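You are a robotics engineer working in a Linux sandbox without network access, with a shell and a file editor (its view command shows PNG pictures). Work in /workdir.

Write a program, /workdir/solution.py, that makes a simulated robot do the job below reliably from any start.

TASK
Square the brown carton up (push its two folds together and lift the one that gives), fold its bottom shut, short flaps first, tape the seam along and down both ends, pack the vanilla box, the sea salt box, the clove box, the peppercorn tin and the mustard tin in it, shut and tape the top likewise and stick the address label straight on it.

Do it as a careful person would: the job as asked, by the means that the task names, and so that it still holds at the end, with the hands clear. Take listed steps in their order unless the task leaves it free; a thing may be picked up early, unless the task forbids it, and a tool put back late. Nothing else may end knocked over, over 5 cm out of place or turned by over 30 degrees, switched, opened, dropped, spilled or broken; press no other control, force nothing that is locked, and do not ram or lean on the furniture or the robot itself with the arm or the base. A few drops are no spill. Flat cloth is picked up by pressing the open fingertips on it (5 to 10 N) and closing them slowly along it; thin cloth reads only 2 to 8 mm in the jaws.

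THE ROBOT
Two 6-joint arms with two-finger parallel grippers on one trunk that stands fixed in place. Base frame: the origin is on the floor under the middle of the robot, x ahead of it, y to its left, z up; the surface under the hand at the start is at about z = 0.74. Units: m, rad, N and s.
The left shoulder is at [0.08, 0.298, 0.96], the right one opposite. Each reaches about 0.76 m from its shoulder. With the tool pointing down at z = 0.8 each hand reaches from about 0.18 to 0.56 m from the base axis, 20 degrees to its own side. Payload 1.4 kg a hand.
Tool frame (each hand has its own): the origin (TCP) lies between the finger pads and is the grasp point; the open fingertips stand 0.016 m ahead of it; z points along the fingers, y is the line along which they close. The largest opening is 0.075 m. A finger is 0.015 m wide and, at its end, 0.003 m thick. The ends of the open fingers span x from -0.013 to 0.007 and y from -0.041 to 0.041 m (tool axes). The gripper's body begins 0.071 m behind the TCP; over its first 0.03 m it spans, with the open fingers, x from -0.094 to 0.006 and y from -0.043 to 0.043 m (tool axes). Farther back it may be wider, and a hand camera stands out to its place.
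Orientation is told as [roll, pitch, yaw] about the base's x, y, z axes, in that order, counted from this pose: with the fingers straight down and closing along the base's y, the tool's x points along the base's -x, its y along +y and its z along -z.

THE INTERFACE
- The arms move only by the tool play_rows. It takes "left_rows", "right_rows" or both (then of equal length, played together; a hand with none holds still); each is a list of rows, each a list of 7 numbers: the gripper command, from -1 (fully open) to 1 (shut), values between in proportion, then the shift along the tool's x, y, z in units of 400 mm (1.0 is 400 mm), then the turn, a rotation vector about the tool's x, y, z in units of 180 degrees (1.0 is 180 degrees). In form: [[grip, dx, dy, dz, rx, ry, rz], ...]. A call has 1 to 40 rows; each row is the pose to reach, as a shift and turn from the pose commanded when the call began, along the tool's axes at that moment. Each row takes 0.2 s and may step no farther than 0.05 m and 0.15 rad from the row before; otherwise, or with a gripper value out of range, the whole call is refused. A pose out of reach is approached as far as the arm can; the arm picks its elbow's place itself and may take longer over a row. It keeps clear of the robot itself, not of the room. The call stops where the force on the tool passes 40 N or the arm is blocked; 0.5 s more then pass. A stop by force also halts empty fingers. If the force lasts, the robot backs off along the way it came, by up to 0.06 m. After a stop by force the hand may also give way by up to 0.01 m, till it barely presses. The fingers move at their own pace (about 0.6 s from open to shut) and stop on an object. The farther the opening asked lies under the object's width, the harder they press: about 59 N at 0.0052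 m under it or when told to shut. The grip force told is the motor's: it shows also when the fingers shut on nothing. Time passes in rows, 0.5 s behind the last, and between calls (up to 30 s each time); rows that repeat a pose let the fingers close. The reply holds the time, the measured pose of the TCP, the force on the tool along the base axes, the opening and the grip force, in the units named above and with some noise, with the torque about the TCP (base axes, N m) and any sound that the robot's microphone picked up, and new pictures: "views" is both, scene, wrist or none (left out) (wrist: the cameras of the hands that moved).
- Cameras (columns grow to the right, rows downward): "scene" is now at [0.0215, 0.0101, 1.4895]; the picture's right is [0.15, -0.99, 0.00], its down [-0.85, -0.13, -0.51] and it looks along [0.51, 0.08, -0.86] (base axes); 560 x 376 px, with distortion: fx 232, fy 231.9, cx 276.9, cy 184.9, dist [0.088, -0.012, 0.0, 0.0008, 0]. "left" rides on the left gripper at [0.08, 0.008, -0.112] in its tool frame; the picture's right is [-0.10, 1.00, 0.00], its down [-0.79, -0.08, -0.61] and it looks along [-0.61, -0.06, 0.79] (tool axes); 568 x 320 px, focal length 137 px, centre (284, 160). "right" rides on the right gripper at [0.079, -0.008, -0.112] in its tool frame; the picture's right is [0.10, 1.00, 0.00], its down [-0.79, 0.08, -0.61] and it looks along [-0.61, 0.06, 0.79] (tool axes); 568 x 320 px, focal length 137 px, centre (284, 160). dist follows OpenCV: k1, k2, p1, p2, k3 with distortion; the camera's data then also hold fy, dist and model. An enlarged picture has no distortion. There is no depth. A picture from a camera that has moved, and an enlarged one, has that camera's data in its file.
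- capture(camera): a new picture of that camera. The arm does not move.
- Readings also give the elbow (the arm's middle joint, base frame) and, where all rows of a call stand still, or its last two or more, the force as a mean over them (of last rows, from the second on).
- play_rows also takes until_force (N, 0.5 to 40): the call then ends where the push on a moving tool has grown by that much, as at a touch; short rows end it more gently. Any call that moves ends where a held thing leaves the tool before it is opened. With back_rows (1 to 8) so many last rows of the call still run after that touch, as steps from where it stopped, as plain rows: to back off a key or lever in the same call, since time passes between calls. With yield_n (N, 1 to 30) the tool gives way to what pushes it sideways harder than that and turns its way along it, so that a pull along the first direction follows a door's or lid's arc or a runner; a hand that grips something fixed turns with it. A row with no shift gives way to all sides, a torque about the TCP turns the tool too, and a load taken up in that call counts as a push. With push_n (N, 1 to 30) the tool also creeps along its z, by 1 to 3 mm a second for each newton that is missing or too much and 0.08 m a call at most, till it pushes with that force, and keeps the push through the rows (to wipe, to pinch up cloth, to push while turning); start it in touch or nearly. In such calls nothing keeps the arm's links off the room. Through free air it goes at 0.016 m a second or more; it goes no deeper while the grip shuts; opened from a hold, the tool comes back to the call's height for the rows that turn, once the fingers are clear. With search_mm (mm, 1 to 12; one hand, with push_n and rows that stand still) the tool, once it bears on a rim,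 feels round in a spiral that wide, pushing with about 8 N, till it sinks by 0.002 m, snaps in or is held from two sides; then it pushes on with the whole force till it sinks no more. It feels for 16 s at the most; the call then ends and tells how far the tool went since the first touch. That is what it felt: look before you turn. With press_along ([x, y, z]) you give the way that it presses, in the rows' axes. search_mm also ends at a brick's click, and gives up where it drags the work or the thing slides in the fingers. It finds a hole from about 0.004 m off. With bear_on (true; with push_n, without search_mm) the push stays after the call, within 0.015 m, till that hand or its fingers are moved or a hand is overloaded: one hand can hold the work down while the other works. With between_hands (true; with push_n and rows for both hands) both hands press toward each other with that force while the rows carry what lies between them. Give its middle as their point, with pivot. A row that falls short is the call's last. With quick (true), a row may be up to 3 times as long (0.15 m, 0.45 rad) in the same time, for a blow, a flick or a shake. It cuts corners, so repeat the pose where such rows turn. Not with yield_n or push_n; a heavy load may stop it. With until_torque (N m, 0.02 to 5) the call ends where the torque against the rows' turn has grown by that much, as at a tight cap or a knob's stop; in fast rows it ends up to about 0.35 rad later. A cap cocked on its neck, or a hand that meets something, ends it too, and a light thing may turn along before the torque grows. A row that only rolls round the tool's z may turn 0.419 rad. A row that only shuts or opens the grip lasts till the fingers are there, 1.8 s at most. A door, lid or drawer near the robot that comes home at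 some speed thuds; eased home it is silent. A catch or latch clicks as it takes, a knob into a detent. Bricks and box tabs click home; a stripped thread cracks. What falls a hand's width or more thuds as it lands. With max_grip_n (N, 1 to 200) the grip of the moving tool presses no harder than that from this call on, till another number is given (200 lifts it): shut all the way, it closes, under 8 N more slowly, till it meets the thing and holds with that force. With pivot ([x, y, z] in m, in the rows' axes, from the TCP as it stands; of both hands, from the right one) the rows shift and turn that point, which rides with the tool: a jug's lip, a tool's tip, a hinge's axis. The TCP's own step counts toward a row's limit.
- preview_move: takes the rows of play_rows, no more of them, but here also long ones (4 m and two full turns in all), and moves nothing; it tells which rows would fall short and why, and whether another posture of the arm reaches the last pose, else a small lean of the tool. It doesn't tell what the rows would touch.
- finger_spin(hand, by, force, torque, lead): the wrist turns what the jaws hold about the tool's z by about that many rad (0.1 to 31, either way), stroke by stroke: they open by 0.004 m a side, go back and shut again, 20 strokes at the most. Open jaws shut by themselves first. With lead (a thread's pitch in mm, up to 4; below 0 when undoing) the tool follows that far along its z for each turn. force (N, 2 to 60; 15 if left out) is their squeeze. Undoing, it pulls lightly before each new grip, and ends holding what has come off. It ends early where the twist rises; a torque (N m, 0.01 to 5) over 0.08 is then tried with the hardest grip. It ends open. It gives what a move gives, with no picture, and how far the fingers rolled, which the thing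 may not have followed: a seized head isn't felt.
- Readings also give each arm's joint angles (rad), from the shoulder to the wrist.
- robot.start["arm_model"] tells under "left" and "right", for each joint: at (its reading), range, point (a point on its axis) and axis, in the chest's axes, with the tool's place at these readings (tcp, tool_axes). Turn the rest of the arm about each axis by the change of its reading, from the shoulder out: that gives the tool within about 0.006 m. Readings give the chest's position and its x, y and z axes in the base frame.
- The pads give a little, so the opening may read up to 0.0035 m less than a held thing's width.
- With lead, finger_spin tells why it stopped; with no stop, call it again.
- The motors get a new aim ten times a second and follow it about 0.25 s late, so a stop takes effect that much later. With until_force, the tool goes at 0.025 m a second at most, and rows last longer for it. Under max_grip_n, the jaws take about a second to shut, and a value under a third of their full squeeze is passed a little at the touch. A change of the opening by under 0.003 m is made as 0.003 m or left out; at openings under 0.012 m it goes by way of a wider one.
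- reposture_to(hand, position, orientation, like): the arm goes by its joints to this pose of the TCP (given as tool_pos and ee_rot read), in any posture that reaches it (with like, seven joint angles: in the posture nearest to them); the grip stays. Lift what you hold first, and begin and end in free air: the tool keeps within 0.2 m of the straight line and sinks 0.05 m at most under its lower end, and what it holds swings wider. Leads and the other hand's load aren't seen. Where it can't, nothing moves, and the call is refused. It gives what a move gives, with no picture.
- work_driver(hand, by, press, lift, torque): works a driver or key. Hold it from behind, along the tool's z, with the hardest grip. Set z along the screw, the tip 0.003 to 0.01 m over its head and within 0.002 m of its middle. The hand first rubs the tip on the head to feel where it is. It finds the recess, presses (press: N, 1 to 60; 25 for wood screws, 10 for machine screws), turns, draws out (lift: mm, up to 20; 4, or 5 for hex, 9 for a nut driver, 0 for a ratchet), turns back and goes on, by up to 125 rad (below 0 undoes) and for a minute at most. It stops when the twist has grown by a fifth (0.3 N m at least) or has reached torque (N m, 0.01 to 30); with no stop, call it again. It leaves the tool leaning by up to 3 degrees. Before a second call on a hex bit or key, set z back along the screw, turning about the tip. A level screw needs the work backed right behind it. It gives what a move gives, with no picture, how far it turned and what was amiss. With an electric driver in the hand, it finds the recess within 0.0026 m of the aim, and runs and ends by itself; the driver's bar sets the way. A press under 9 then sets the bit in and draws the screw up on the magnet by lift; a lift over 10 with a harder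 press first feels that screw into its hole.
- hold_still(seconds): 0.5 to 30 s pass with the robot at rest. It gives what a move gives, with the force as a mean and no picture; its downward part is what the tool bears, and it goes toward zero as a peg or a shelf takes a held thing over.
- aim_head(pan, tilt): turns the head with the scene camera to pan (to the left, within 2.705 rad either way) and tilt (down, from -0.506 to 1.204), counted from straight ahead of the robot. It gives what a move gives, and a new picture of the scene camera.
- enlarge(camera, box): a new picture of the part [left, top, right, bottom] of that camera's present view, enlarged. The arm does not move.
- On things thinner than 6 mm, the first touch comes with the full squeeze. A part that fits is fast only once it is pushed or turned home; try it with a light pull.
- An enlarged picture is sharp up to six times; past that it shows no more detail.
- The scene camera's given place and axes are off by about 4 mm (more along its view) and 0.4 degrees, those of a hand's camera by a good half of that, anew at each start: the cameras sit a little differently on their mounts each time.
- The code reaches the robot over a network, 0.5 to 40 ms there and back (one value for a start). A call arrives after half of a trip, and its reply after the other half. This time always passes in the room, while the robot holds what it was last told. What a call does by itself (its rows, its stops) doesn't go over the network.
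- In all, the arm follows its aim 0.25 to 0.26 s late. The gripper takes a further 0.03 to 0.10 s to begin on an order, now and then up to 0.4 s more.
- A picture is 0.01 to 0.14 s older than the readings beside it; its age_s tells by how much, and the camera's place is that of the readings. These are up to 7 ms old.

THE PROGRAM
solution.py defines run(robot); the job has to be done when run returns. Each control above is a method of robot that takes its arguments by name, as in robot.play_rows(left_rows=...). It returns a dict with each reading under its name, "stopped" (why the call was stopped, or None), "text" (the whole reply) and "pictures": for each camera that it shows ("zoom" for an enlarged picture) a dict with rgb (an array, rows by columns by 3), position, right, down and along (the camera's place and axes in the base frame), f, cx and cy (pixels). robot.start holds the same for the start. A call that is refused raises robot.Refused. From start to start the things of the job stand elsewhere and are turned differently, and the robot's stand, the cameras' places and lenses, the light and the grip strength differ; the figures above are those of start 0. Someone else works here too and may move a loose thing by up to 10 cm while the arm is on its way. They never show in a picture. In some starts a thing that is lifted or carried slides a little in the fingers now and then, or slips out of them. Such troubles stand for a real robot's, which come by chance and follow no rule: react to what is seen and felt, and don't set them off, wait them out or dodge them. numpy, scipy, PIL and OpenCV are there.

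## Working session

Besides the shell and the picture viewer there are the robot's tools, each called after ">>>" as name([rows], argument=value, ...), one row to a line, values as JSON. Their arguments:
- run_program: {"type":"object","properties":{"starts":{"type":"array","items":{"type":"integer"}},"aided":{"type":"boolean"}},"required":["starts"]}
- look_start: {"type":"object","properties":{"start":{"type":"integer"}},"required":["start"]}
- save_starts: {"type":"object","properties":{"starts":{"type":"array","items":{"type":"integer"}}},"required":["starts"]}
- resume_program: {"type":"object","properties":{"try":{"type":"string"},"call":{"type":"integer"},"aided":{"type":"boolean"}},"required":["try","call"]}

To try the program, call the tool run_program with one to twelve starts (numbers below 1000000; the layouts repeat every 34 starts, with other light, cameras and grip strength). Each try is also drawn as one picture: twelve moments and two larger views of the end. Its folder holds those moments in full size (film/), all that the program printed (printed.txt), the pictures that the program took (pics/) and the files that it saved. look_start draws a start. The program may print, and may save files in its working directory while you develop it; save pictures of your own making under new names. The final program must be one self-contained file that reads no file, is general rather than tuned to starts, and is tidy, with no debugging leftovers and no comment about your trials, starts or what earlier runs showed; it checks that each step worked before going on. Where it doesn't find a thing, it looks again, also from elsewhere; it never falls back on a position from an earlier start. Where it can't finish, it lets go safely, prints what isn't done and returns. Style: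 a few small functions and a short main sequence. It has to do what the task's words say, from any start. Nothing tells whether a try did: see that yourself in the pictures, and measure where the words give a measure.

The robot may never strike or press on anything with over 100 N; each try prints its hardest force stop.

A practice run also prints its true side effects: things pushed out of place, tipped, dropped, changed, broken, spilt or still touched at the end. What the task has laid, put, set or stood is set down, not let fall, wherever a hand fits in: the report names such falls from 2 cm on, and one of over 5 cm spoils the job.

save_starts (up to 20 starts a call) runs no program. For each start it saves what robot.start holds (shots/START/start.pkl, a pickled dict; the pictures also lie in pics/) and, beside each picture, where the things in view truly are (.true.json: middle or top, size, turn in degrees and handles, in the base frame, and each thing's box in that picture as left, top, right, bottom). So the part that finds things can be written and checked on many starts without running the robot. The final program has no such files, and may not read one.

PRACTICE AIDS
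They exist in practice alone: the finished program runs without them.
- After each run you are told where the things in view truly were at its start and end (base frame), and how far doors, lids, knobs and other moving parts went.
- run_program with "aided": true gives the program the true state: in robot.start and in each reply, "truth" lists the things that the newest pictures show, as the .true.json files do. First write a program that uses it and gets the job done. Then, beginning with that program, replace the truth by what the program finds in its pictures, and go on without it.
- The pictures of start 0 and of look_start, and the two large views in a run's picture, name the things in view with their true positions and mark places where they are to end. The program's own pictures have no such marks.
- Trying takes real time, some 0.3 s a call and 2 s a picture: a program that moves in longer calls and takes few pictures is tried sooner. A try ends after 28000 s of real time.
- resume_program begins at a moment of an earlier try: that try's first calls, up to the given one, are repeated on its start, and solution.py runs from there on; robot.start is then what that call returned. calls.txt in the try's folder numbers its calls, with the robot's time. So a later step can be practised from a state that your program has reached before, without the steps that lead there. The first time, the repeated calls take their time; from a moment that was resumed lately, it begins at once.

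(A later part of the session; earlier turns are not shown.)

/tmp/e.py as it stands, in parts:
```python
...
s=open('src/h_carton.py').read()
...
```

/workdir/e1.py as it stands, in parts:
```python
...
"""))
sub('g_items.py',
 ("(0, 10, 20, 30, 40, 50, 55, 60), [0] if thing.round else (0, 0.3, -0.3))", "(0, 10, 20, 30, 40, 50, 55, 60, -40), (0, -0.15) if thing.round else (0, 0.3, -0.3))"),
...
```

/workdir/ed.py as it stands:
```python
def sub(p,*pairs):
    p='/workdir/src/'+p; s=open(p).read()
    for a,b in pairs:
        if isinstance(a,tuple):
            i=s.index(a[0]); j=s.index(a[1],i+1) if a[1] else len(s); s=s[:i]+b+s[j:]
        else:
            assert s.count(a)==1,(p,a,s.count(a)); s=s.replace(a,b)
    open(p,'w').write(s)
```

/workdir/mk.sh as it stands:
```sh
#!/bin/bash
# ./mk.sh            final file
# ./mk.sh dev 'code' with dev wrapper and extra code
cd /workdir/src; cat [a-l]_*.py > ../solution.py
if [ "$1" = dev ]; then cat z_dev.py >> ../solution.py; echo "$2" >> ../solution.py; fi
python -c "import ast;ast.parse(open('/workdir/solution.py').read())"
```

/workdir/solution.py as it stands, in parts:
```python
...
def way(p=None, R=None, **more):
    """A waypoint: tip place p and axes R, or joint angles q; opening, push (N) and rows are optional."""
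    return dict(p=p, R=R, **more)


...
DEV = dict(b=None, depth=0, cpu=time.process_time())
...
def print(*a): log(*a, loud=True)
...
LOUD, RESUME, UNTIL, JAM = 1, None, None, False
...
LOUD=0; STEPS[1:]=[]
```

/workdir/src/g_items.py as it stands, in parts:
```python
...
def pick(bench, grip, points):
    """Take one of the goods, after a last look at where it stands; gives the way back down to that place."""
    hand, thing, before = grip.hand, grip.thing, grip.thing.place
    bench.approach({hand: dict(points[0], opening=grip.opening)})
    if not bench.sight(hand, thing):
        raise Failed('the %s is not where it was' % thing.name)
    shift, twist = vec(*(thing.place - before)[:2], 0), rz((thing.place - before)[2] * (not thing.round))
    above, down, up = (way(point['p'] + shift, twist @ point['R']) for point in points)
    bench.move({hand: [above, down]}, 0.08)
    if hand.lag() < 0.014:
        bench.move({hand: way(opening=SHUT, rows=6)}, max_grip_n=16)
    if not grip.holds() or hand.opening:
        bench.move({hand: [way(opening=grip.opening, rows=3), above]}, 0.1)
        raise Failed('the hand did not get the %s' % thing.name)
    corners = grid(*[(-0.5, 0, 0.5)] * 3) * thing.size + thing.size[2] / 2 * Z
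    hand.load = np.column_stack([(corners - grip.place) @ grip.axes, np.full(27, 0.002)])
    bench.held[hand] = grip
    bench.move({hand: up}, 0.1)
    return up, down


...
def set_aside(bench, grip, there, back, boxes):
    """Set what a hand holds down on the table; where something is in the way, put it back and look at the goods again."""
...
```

>>> run_program(starts=[252,261], aided=false)

```text
start 252: the program ran to its end; ended at 266 s after 116 calls; force stops 0; side effects: none; picture: runs/076_start252/film.png
truly, at the start (base frame, m): vanilla box middle [0.56, 0.338, 0.753], turned -176.0 degrees; brown carton inside top [0.469, -0.086, 0.818], turned -112.0 degrees; sea salt box middle [0.665, 0.082, 0.76], turned -106.0 degrees; clove box middle [0.439, 0.135, 0.758], turned 160.0 degrees; peppercorn tin middle [0.697, 0.177, 0.76], turned -156.0 degrees; mustard tin middle [0.541, 0.097, 0.76], turned 50.0 degrees; address label middle [0.6, -0.414, 0.815], turned -77.0 degrees; red tape gun middle [0.544, -0.563, 0.769], turned 6.0 degrees; brown carton right wall middle [0.443, -0.27, 0.744], turned to 2.0 degrees (shut 90.0, open 0.0); brown carton right bottom flap middle [0.364, -0.238, 0.744], turned to -0.0 degrees (shut 90.0, open 0.0); label feeder middle [0.625, -0.408, 0.777], turned -77.0 degrees; brown carton back wall middle [0.454, -0.242, 0.751], turned to 178.0 degrees (shut 90.0, open 0.0); brown carton back bottom flap middle [0.372, -0.208, 0.751], turned to 0.0 degrees (shut 90.0, open 0.0); brown carton back top flap middle [0.537, -0.275, 0.751], turned to 0.0 degrees (shut 90.0, open 0.0)
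truly, at the end (base frame, m): brown carton middle [0.51, -0.103, 0.742], turned -112.0 degrees; vanilla box middle [0.56, 0.338, 0.753], turned -176.0 degrees; brown carton inside top [0.469, -0.086, 0.818], turned -112.0 degrees; sea salt box middle [0.561, 0.252, 0.76], turned -20.0 degrees; clove box middle [0.422, 0.294, 0.758], turned -180.0 degrees; peppercorn tin middle [0.697, 0.177, 0.76], turned -156.0 degrees; mustard tin middle [0.403, 0.372, 0.76], turned -133.0 degrees; address label middle [0.6, -0.414, 0.815], turned -77.0 degrees; brown carton back bottom flap middle [0.372, -0.208, 0.751], turned to 0.0 degrees (shut 90.0, open 0.0); brown carton back wall middle [0.454, -0.242, 0.751], turned to 178.0 degrees (shut 90.0, open 0.0); brown carton back top flap middle [0.537, -0.275, 0.751], turned to 0.0 degrees (shut 90.0, open 0.0); brown carton front bottom flap middle [0.428, -0.069, 0.742], turned to 0.0 degrees (shut 90.0, open 0.0); label feeder middle [0.625, -0.408, 0.777], turned -77.0 degrees; brown carton left bottom flap middle [0.443, -0.043, 0.748], turned to 0.0 degrees (shut 90.0, open 0.0); brown carton left wall middle [0.522, -0.075, 0.748], turned to 2.0 degrees (shut 90.0, open 0.0); red tape gun middle [0.544, -0.563, 0.769], turned 6.0 degrees
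truly, parts that move: brown carton right wall turns from 90 (shut) to 0 (open) degrees: 2 at the start, 2 to 2 on the way, 2 at the end; brown carton right bottom flap turns from 90 (shut) to 0 (open) degrees: -0 at the start, -0 to -0 on the way, -0 at the end; brown carton back wall turns from 90 (shut) to 0 (open) degrees: 178 at the start, 178 to 178 on the way, 178 at the end; brown carton back bottom flap turns from 90 (shut) to 0 (open) degrees: 0 at the start, 0 to 0 on the way, 0 at the end; brown carton back top flap turns from 90 (shut) to 0 (open) degrees: 0 at the start, 0 to 0 on the way, 0 at the end; brown carton left bottom flap turns from 90 (shut) to 0 (open) degrees: 0 at the start, 0 to 0 on the way, 0 at the end; brown carton front bottom flap turns from 90 (shut) to 0 (open) degrees: 0 at the start, 0 to 0 on the way, 0 at the end; brown carton left wall turns from 90 (shut) to 0 (open) degrees: 2 at the start, 2 to 2 on the way, 2 at the end
#40 106s Trying again: the clove box is not where it was
#74 186s Trying again: the hand did not get the sea salt box
#89 214s Trying again: the hand did not get the sea salt box
#116 266s END cpu 76

start 261: the program ran to its end; ended at 188 s after 75 calls; force stops 0; side effects: none; picture: runs/076_start261/film.png
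truly, at the start (base frame, m): vanilla box middle [0.431, 0.236, 0.753], turned 53.0 degrees; brown carton inside top [0.474, -0.034, 0.818], turned -94.0 degrees; sea salt box middle [0.576, 0.157, 0.76], turned -79.0 degrees; clove box middle [0.497, 0.374, 0.758], turned 70.0 degrees; peppercorn tin middle [0.319, 0.15, 0.76], turned -6.0 degrees; mustard tin middle [0.284, 0.27, 0.76], turned 12.0 degrees; address label middle [0.602, -0.361, 0.815], turned -92.0 degrees; brown carton back bottom flap middle [0.419, -0.181, 0.751], turned to 0.0 degrees (shut 90.0, open 0.0); brown carton front bottom flap middle [0.43, -0.031, 0.742], turned to 0.0 degrees (shut 90.0, open 0.0); brown carton left bottom flap middle [0.436, -0.002, 0.748], turned to 0.0 degrees (shut 90.0, open 0.0); brown carton back wall middle [0.508, -0.187, 0.751], turned to 178.0 degrees (shut 90.0, open 0.0); brown carton left wall middle [0.52, -0.007, 0.748], turned to 2.0 degrees (shut 90.0, open 0.0); brown carton back top flap middle [0.597, -0.193, 0.751], turned to 0.0 degrees (shut 90.0, open 0.0); brown carton front top flap middle [0.607, -0.044, 0.742], turned to 0.0 degrees (shut 90.0, open 0.0); brown carton left top flap middle [0.605, -0.013, 0.748], turned to 0.0 degrees (shut 90.0, open 0.0); label feeder middle [0.628, -0.362, 0.777], turned -92.0 degrees
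truly, at the end (base frame, m): vanilla box middle [0.342, 0.394, 0.753], turned 20.0 degrees; brown carton inside top [0.474, -0.034, 0.818], turned -94.0 degrees; sea salt box middle [0.422, 0.255, 0.76], turned 1.0 degrees; clove box middle [0.497, 0.374, 0.758], turned 70.0 degrees; peppercorn tin middle [0.406, 0.335, 0.76], turned 96.0 degrees; mustard tin middle [0.284, 0.27, 0.76], turned 12.0 degrees; address label middle [0.602, -0.361, 0.815], turned -92.0 degrees; brown carton right bottom flap middle [0.421, -0.211, 0.744], turned to -0.0 degrees (shut 90.0, open 0.0); brown carton back bottom flap middle [0.419, -0.181, 0.751], turned to 0.0 degrees (shut 90.0, open 0.0); brown carton back wall middle [0.508, -0.187, 0.751], turned to 178.0 degrees (shut 90.0, open 0.0); red tape gun middle [0.458, -0.534, 0.769], turned -4.0 degrees; label feeder middle [0.628, -0.362, 0.777], turned -92.0 degrees; brown carton back top flap middle [0.597, -0.193, 0.751], turned to 0.0 degrees (shut 90.0, open 0.0); brown carton front bottom flap middle [0.43, -0.031, 0.742], turned to 0.0 degrees (shut 90.0, open 0.0); brown carton left bottom flap middle [0.436, -0.002, 0.748], turned to 0.0 degrees (shut 90.0, open 0.0)
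truly, parts that move: brown carton back bottom flap turns from 90 (shut) to 0 (open) degrees: 0 at the start, 0 to 0 on the way, 0 at the end; brown carton front bottom flap turns from 90 (shut) to 0 (open) degrees: 0 at the start, 0 to 0 on the way, 0 at the end; brown carton left bottom flap turns from 90 (shut) to 0 (open) degrees: 0 at the start, 0 to 0 on the way, 0 at the end; brown carton back wall turns from 90 (shut) to 0 (open) degrees: 178 at the start, 178 to 178 on the way, 178 at the end; brown carton left wall turns from 90 (shut) to 0 (open) degrees: 2 at the start, 2 to 2 on the way, 2 at the end; brown carton back top flap turns from 90 (shut) to 0 (open) degrees: 0 at the start, 0 to 0 on the way, 0 at the end; brown carton front top flap turns from 90 (shut) to 0 (open) degrees: 0 at the start, 0 to 0 on the way, 0 at the end; brown carton left top flap turns from 90 (shut) to 0 (open) degrees: 0 at the start, 0 to 0 on the way, 0 at the end
#75 188s END cpu 55
```

```bash
cd /workdir && cut -c1-230 runs/076_start252/log.txt | head -70; ./mk.sh dev '
LOUD=0; STEPS[1:]=[]
_room, _spots = make_room, free_spots
def make_room(bench, zone):
    global free_spots
    if not DEV.get("forced"):
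        DEV["forced"] = 1
        v = bench.items[0]; true = v.place.copy(); v.place = v.place + vec(0, 0.095, 0)
        def once(b, hand, thing, z):
            if DEV["forced"] == 1 and np.linalg.norm((v.place - true)[:2]) > 0.05:
                return np.array([[true[0], true[1], TABLE]]), np.zeros(1)
            return _spots(b, hand, thing, z)
        free_spots = once
        insist(bench, shift, bench.items[2], zone)
    _room(bench, zone)
'; grep -n "def items" -A10 src/d_things.py
```

```text
#0 0s prepare
 #0 0s survey
  #6 6s seek tape [ 0.551 -0.56   6.502] addr [ 0.606 -0.415 12.853]
  #7 6s seek must [ 0.545  0.097 -1.139] pepp [ 0.703  0.179 -2.012] clov [  0.445   0.136 159.076] sea  [ 0.671  0.084 73.265] vani [0.566 0.34  4.341]
  #7 6s end survey 
 #7 6s calibrate . .
  #37 78s end calibrate 
 #37 78s calibrated cart [  0.508  -0.098 -21.958] tape [ 0.542 -0.553  7.943] addr [ 0.596 -0.408 13.306] vani [0.557 0.341 4.218] sea  [ 0.662  0.086 73.585] clov [  0.437   0.138 160.742] pepp [ 0.692  0.181 -1.113] must [ 0.53
 #37 78s make_room .
  #37 78s shift clove box .
   #37 78s pick clove box/left .
    #40 106s sight False clov [  0.437   0.138 160.742] met0.00
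    #40 106s FAILED pick the clove box is not where it was
    #40 106s end pick 
   #40 106s FAILED shift the clove box is not where it was
   #40 106s end shift 
  #40 106s Trying again: the clove box is not where it was
  #40 106s let_go False
   #45 113s end let_go 
  #48 117s seek clov [  0.482   0.205 162.426]
  #48 117s shift clove box .
   #48 117s pick clove box/left .
    #51 127s sight True clov [  0.479   0.208 163.242] met1.00
    #54 134s end pick 
   #56 136s lay clove box/left . 0.062 . 0.015
    #58 140s end lay 
   #58 140s end shift 
  #58 140s shift mustard tin .
   #58 140s pick mustard tin/left .
    #61 151s sight True must [ 0.536  0.1   -0.855] met0.46
    #64 157s end pick 
   #67 165s lay mustard tin/left . 0.073 . 0.015
    #69 168s end lay 
   #69 168s end shift 
  #69 168s shift sea salt box .
   #69 168s pick sea salt box/left .
    #72 182s sight True sea  [ 0.662  0.089 73.83 ] met0.80
    #74 186s FAILED pick the hand did not get the sea salt box
    #74 186s end pick 
   #74 186s FAILED shift the hand did not get the sea salt box
   #74 186s end shift 
  #74 186s Trying again: the hand did not get the sea salt box
  #74 186s let_go False
   #80 194s end let_go 
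  #83 198s seek sea  [ 0.664  0.084 76.258]
  #83 198s shift sea salt box .
   #83 198s pick sea salt box/left .
    #87 211s sight True sea  [ 0.666  0.087 76.834] met0.85
    #89 214s FAILED pick the hand did not get the sea salt box
    #89 214s end pick 
   #89 214s FAILED shift the hand did not get the sea salt box
   #89 214s end shift 
  #89 214s Trying again: the hand did not get the sea salt box
  #89 214s let_go False
   #95 222s end let_go 
  #98 227s seek sea  [ 0.666  0.082 75.71 ]
  #98 227s shift sea salt box .
   #98 227s pick sea salt box/left .
    #102 240s sight True sea  [ 0.667  0.084 76.373] met0.81
    #105 245s end pick 
   #107 250s lay sea salt box/left . 0.08600000000000001 . 0.015
    #109 253s end lay 
   #109 253s end shift 
  #109 253s end make_room 
 #111 258s seek vani [0.558 0.341 4.255] sea  [  0.559   0.255 160.605] clov [ 0.42   0.298 -0.325] pepp [ 0.692  0.181 -2.471] must [ 0.401  0.374 -1.946]
 #111 258s end prepare 
#111 258s let_go
 #116 266s end let_go 
#116 266s END cpu 76 
79:def items():
80-    return [item('vanilla box', prism, (0.115, 0.032, 0.026), pale, (0.032, 0.028), (0.044, 0.034)),
81-            item('sea salt box', prism, (0.066, 0.046, 0.04), lambda view: view.colour(213, 25, 0.35), (-0.018, 0.045), (-0.033, 0.06)),
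82-            item('clove box', prism, (0.06, 0.042, 0.036), lambda view: view.colour(4, 14, 0.35), (0.028, -0.06), (0.036, -0.069)),
83-            item('peppercorn tin', drum, (0.053, 0.053, 0.04), lambda view: view.colour(115, 45, 0.2), (-0.024, -0.045), (-0.033, -0.073)),
84-            item('mustard tin', drum, (0.053, 0.053, 0.04), lambda view: view.colour(51, 11, 0.42), (-0.015, -0.013), (-0.015, -0.013))]
85-
86-
87-def tape_gun():
88-    roll, handle = upright(0.035, 0.009, (0.108, 0.108, 0.048), 0.005), upright(-0.0937, -0.0173, (0.12, 0.022, 0.032), 0.013)
89-    return Thing('tape gun', [(drum, roll), (prism, handle)], lambda view: view.colour(15, 28, 0.25), range(-180, 180, 10), 0.3,
```

>>> run_program(starts=[252,264], aided=false)

```text
start 252: the program ran to its end; ended at 118 s after 50 calls; force stops 0; side effects: pc cloves is still touched; picture: runs/077_start252/film.png
truly, at the start (base frame, m): vanilla box middle [0.56, 0.338, 0.753], turned -176.0 degrees; brown carton inside top [0.469, -0.086, 0.818], turned -112.0 degrees; sea salt box middle [0.665, 0.082, 0.76], turned -106.0 degrees; clove box middle [0.439, 0.135, 0.758], turned 160.0 degrees; peppercorn tin middle [0.697, 0.177, 0.76], turned -156.0 degrees; mustard tin middle [0.541, 0.097, 0.76], turned 50.0 degrees; address label middle [0.6, -0.414, 0.815], turned -77.0 degrees; red tape gun middle [0.544, -0.563, 0.769], turned 6.0 degrees; brown carton right wall middle [0.443, -0.27, 0.744], turned to 2.0 degrees (shut 90.0, open 0.0); brown carton right bottom flap middle [0.364, -0.238, 0.744], turned to -0.0 degrees (shut 90.0, open 0.0); label feeder middle [0.625, -0.408, 0.777], turned -77.0 degrees; brown carton back wall middle [0.454, -0.242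, 0.751], turned to 178.0 degrees (shut 90.0, open 0.0); brown carton back bottom flap middle [0.372, -0.208, 0.751], turned to 0.0 degrees (shut 90.0, open 0.0); brown carton back top flap middle [0.537, -0.275, 0.751], turned to 0.0 degrees (shut 90.0, open 0.0)
truly, at the end (base frame, m): brown carton middle [0.51, -0.103, 0.742], turned -112.0 degrees; vanilla box middle [0.56, 0.339, 0.753], turned -176.0 degrees; brown carton inside top [0.469, -0.086, 0.818], turned -112.0 degrees; sea salt box middle [0.665, 0.082, 0.76], turned -106.0 degrees; clove box middle [0.434, 0.14, 0.758], turned 162.0 degrees; mustard tin middle [0.541, 0.097, 0.76], turned 50.0 degrees; address label middle [0.6, -0.414, 0.815], turned -77.0 degrees; brown carton left bottom flap middle [0.443, -0.043, 0.748], turned to 0.0 degrees (shut 90.0, open 0.0); brown carton front bottom flap middle [0.428, -0.069, 0.742], turned to 0.0 degrees (shut 90.0, open 0.0); brown carton left wall middle [0.522, -0.075, 0.748], turned to 2.0 degrees (shut 90.0, open 0.0); brown carton left top flap middle [0.6, -0.107, 0.748], turned to 0.0 degrees (shut 90.0, open 0.0); brown carton front top flap middle [0.593, -0.136, 0.742], turned to 0.0 degrees (shut 90.0, open 0.0); brown carton back bottom flap middle [0.372, -0.208, 0.751], turned to 0.0 degrees (shut 90.0, open 0.0); brown carton back wall middle [0.454, -0.242, 0.751], turned to 178.0 degrees (shut 90.0, open 0.0); brown carton right bottom flap middle [0.364, -0.238, 0.744], turned to -0.0 degrees (shut 90.0, open 0.0); brown carton back top flap middle [0.537, -0.275, 0.751], turned to 0.0 degrees (shut 90.0, open 0.0)
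truly, parts that move: brown carton right wall turns from 90 (shut) to 0 (open) degrees: 2 at the start, 2 to 2 on the way, 2 at the end; brown carton right bottom flap turns from 90 (shut) to 0 (open) degrees: -0 at the start, -0 to -0 on the way, -0 at the end; brown carton back wall turns from 90 (shut) to 0 (open) degrees: 178 at the start, 178 to 178 on the way, 178 at the end; brown carton back bottom flap turns from 90 (shut) to 0 (open) degrees: 0 at the start, 0 to 0 on the way, 0 at the end; brown carton back top flap turns from 90 (shut) to 0 (open) degrees: 0 at the start, 0 to 0 on the way, 0 at the end; brown carton left bottom flap turns from 90 (shut) to 0 (open) degrees: 0 at the start, 0 to 0 on the way, 0 at the end; brown carton front bottom flap turns from 90 (shut) to 0 (open) degrees: 0 at the start, 0 to 0 on the way, 0 at the end; brown carton left wall turns from 90 (shut) to 0 (open) degrees: 2 at the start, 2 to 2 on the way, 2 at the end
^^^^^^^^^^^^^^^^^^
  File "solution.py", line 2179, in insist
    return step(bench, *details)
  File "solution.py", line 2346, in g
    try: return f(b, *a, **k)
                ~^^^^^^^^^^^^
  File "solution.py", line 1261, in shift
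    set_aside(bench, grip, setting, pick(bench, grip, taking), boxes)
    ~~~~~~~~~^^^^^^^^^^^^^^^^^^^^^^^^^^^^^^^^^^^^^^^^^^^^^^^^^^^^^^^^
  File "solution.py", line 1239, in set_aside
    lay(bench, grip, back[1], grip.width + 0.02, back[:1])
    ~~~^^^^^^^^^^^^^^^^^^^^^^^^^^^^^^^^^^^^^^^^^^^^^^^^^^^
  File "solution.py", line 2346, in g
    try: return f(b, *a, **k)
                ~^^^^^^^^^^^^
  File "solution.py", line 1202, in lay
    bench.move({hand: [way(opening=opening, push=np.zeros(3), rows=4)] + back}, 0.12)
                      ~~~~~~~~~~~~~~~~~~~~~~~~~~~~~~~~~~~~~~~~~~~~~~~~~^~~~~~
TypeError: can only concatenate list (not "tuple") to list

#50 118s END cpu 32

start 264: the program ran to its end; ended at 116 s after 51 calls; force stops 0; side effects: pc cloves is still touched; picture: runs/077_start264/film.png
truly, at the start (base frame, m): brown carton middle [0.421, -0.022, 0.742], turned -85.0 degrees; vanilla box middle [0.484, 0.158, 0.753], turned 152.0 degrees; brown carton inside top [0.376, -0.026, 0.818], turned -85.0 degrees; sea salt box middle [0.66, 0.173, 0.76], turned -110.0 degrees; clove box middle [0.588, 0.087, 0.758], turned 96.0 degrees; peppercorn tin middle [0.452, 0.322, 0.76], turned -171.0 degrees; mustard tin middle [0.635, 0.316, 0.76], turned 163.0 degrees; address label middle [0.588, -0.35, 0.815], turned -94.0 degrees; brown carton back bottom flap middle [0.345, -0.179, 0.751], turned to 0.0 degrees (shut 90.0, open 0.0); brown carton front bottom flap middle [0.332, -0.03, 0.742], turned to 0.0 degrees (shut 90.0, open 0.0); brown carton left bottom flap middle [0.333, 0.0, 0.748], turned to 0.0 degrees (shut 90.0, open 0.0); brown carton back wall middle [0.433, -0.172, 0.751], turned to 178.0 degrees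 (shut 90.0, open 0.0); brown carton left wall middle [0.418, 0.008, 0.748], turned to 2.0 degrees (shut 90.0, open 0.0); brown carton back top flap middle [0.522, -0.164, 0.751], turned to 0.0 degrees (shut 90.0, open 0.0); brown carton front top flap middle [0.509, -0.015, 0.742], turned to 0.0 degrees (shut 90.0, open 0.0); brown carton left top flap middle [0.503, 0.015, 0.748], turned to 0.0 degrees (shut 90.0, open 0.0)
truly, at the end (base frame, m): brown carton middle [0.421, -0.022, 0.742], turned -85.0 degrees; vanilla box middle [0.486, 0.157, 0.753], turned 152.0 degrees; brown carton inside top [0.376, -0.026, 0.818], turned -85.0 degrees; sea salt box middle [0.66, 0.173, 0.76], turned -110.0 degrees; clove box middle [0.584, 0.086, 0.76], turned 97.0 degrees; peppercorn tin middle [0.452, 0.322, 0.76], turned -171.0 degrees; mustard tin middle [0.635, 0.316, 0.76], turned 163.0 degrees; address label middle [0.588, -0.35, 0.815], turned -94.0 degrees; brown carton left top flap middle [0.503, 0.015, 0.748], turned to 0.0 degrees (shut 90.0, open 0.0); brown carton front top flap middle [0.509, -0.015, 0.742], turned to 0.0 degrees (shut 90.0, open 0.0); brown carton left wall middle [0.418, 0.008, 0.748], turned to 2.0 degrees (shut 90.0, open 0.0); brown carton back top flap middle [0.522, -0.164, 0.751], turned to 0.0 degrees (shut 90.0, open 0.0); brown carton left bottom flap middle [0.333, 0.0, 0.748], turned to 0.0 degrees (shut 90.0, open 0.0); brown carton front bottom flap middle [0.332, -0.03, 0.742], turned to 0.0 degrees (shut 90.0, open 0.0); brown carton back wall middle [0.433, -0.172, 0.751], turned to 178.0 degrees (shut 90.0, open 0.0); carton leaflet middle [0.816, -0.108, 0.873], turned -89.0 degrees
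truly, parts that move: brown carton back bottom flap turns from 90 (shut) to 0 (open) degrees: 0 at the start, 0 to 0 on the way, 0 at the end; brown carton front bottom flap turns from 90 (shut) to 0 (open) degrees: 0 at the start, 0 to 0 on the way, 0 at the end; brown carton left bottom flap turns from 90 (shut) to 0 (open) degrees: 0 at the start, 0 to 0 on the way, 0 at the end; brown carton back wall turns from 90 (shut) to 0 (open) degrees: 178 at the start, 178 to 178 on the way, 178 at the end; brown carton left wall turns from 90 (shut) to 0 (open) degrees: 2 at the start, 2 to 2 on the way, 2 at the end; brown carton back top flap turns from 90 (shut) to 0 (open) degrees: 0 at the start, 0 to 0 on the way, 0 at the end; brown carton front top flap turns from 90 (shut) to 0 (open) degrees: 0 at the start, 0 to 0 on the way, 0 at the end; brown carton left top flap turns from 90 (shut) to 0 (open) degrees: 0 at the start, 0 to 0 on the way, 0 at the end
^^^^^^^^^^^^^^^^^^
  File "solution.py", line 2179, in insist
    return step(bench, *details)
  File "solution.py", line 2346, in g
    try: return f(b, *a, **k)
                ~^^^^^^^^^^^^
  File "solution.py", line 1261, in shift
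    set_aside(bench, grip, setting, pick(bench, grip, taking), boxes)
    ~~~~~~~~~^^^^^^^^^^^^^^^^^^^^^^^^^^^^^^^^^^^^^^^^^^^^^^^^^^^^^^^^
  File "solution.py", line 1239, in set_aside
    lay(bench, grip, back[1], grip.width + 0.02, back[:1])
    ~~~^^^^^^^^^^^^^^^^^^^^^^^^^^^^^^^^^^^^^^^^^^^^^^^^^^^
  File "solution.py", line 2346, in g
    try: return f(b, *a, **k)
                ~^^^^^^^^^^^^
  File "solution.py", line 1202, in lay
    bench.move({hand: [way(opening=opening, push=np.zeros(3), rows=4)] + back}, 0.12)
                      ~~~~~~~~~~~~~~~~~~~~~~~~~~~~~~~~~~~~~~~~~~~~~~~~~^~~~~~
TypeError: can only concatenate list (not "tuple") to list

#51 116s END cpu 27
```

```bash
cd /workdir && python - <<'E'
from ed import sub
sub('g_items.py',('    return up, down\n','    return [up, down]\n'))
E
./mk.sh && python - <<'E'
import numpy as np, types, solution as S
calls=[]
class H:
    z=0.80; width=0.042; load=np.zeros((1,4))
    def pose(s): return np.array([0.5,0.2,s.z]), np.eye(3)
h=H(); thing=types.SimpleNamespace
class T: name='box'; place=np.array([0.5,0.2,0.])
t=T(); grip=types.SimpleNamespace(hand=h,thing=t,width=0.042,holds=lambda:True,frame=lambda p,R:(p,R))
b=types.SimpleNamespace(held={h:grip},items=[t],packed=[],move=lambda *a,**k:calls.append('move'),approach=lambda *a:calls.append('approach'),seek=lambda *a:calls.append('seek'))
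w=lambda z:S.way(np.array([0.5,0.2,z]),np.eye(3))
try: S.set_aside(b,grip,[w(.82),w(.77)],[w(.82),w(.77)],[])
except S.Stopped as e: print('raised:',e,calls,b.held)
E
tail -4 solution.py; grep -c "DEV\|LOUD" solution.py
```

```text
raised: something lies under the box ['approach', 'move', 'move', 'approach', 'move', 'move', 'seek'] {}
    try:
        let_go(bench)
    except (Failed, robot.Refused) as trouble:
        print('The hands are not clear: %s.' % trouble)
0
```

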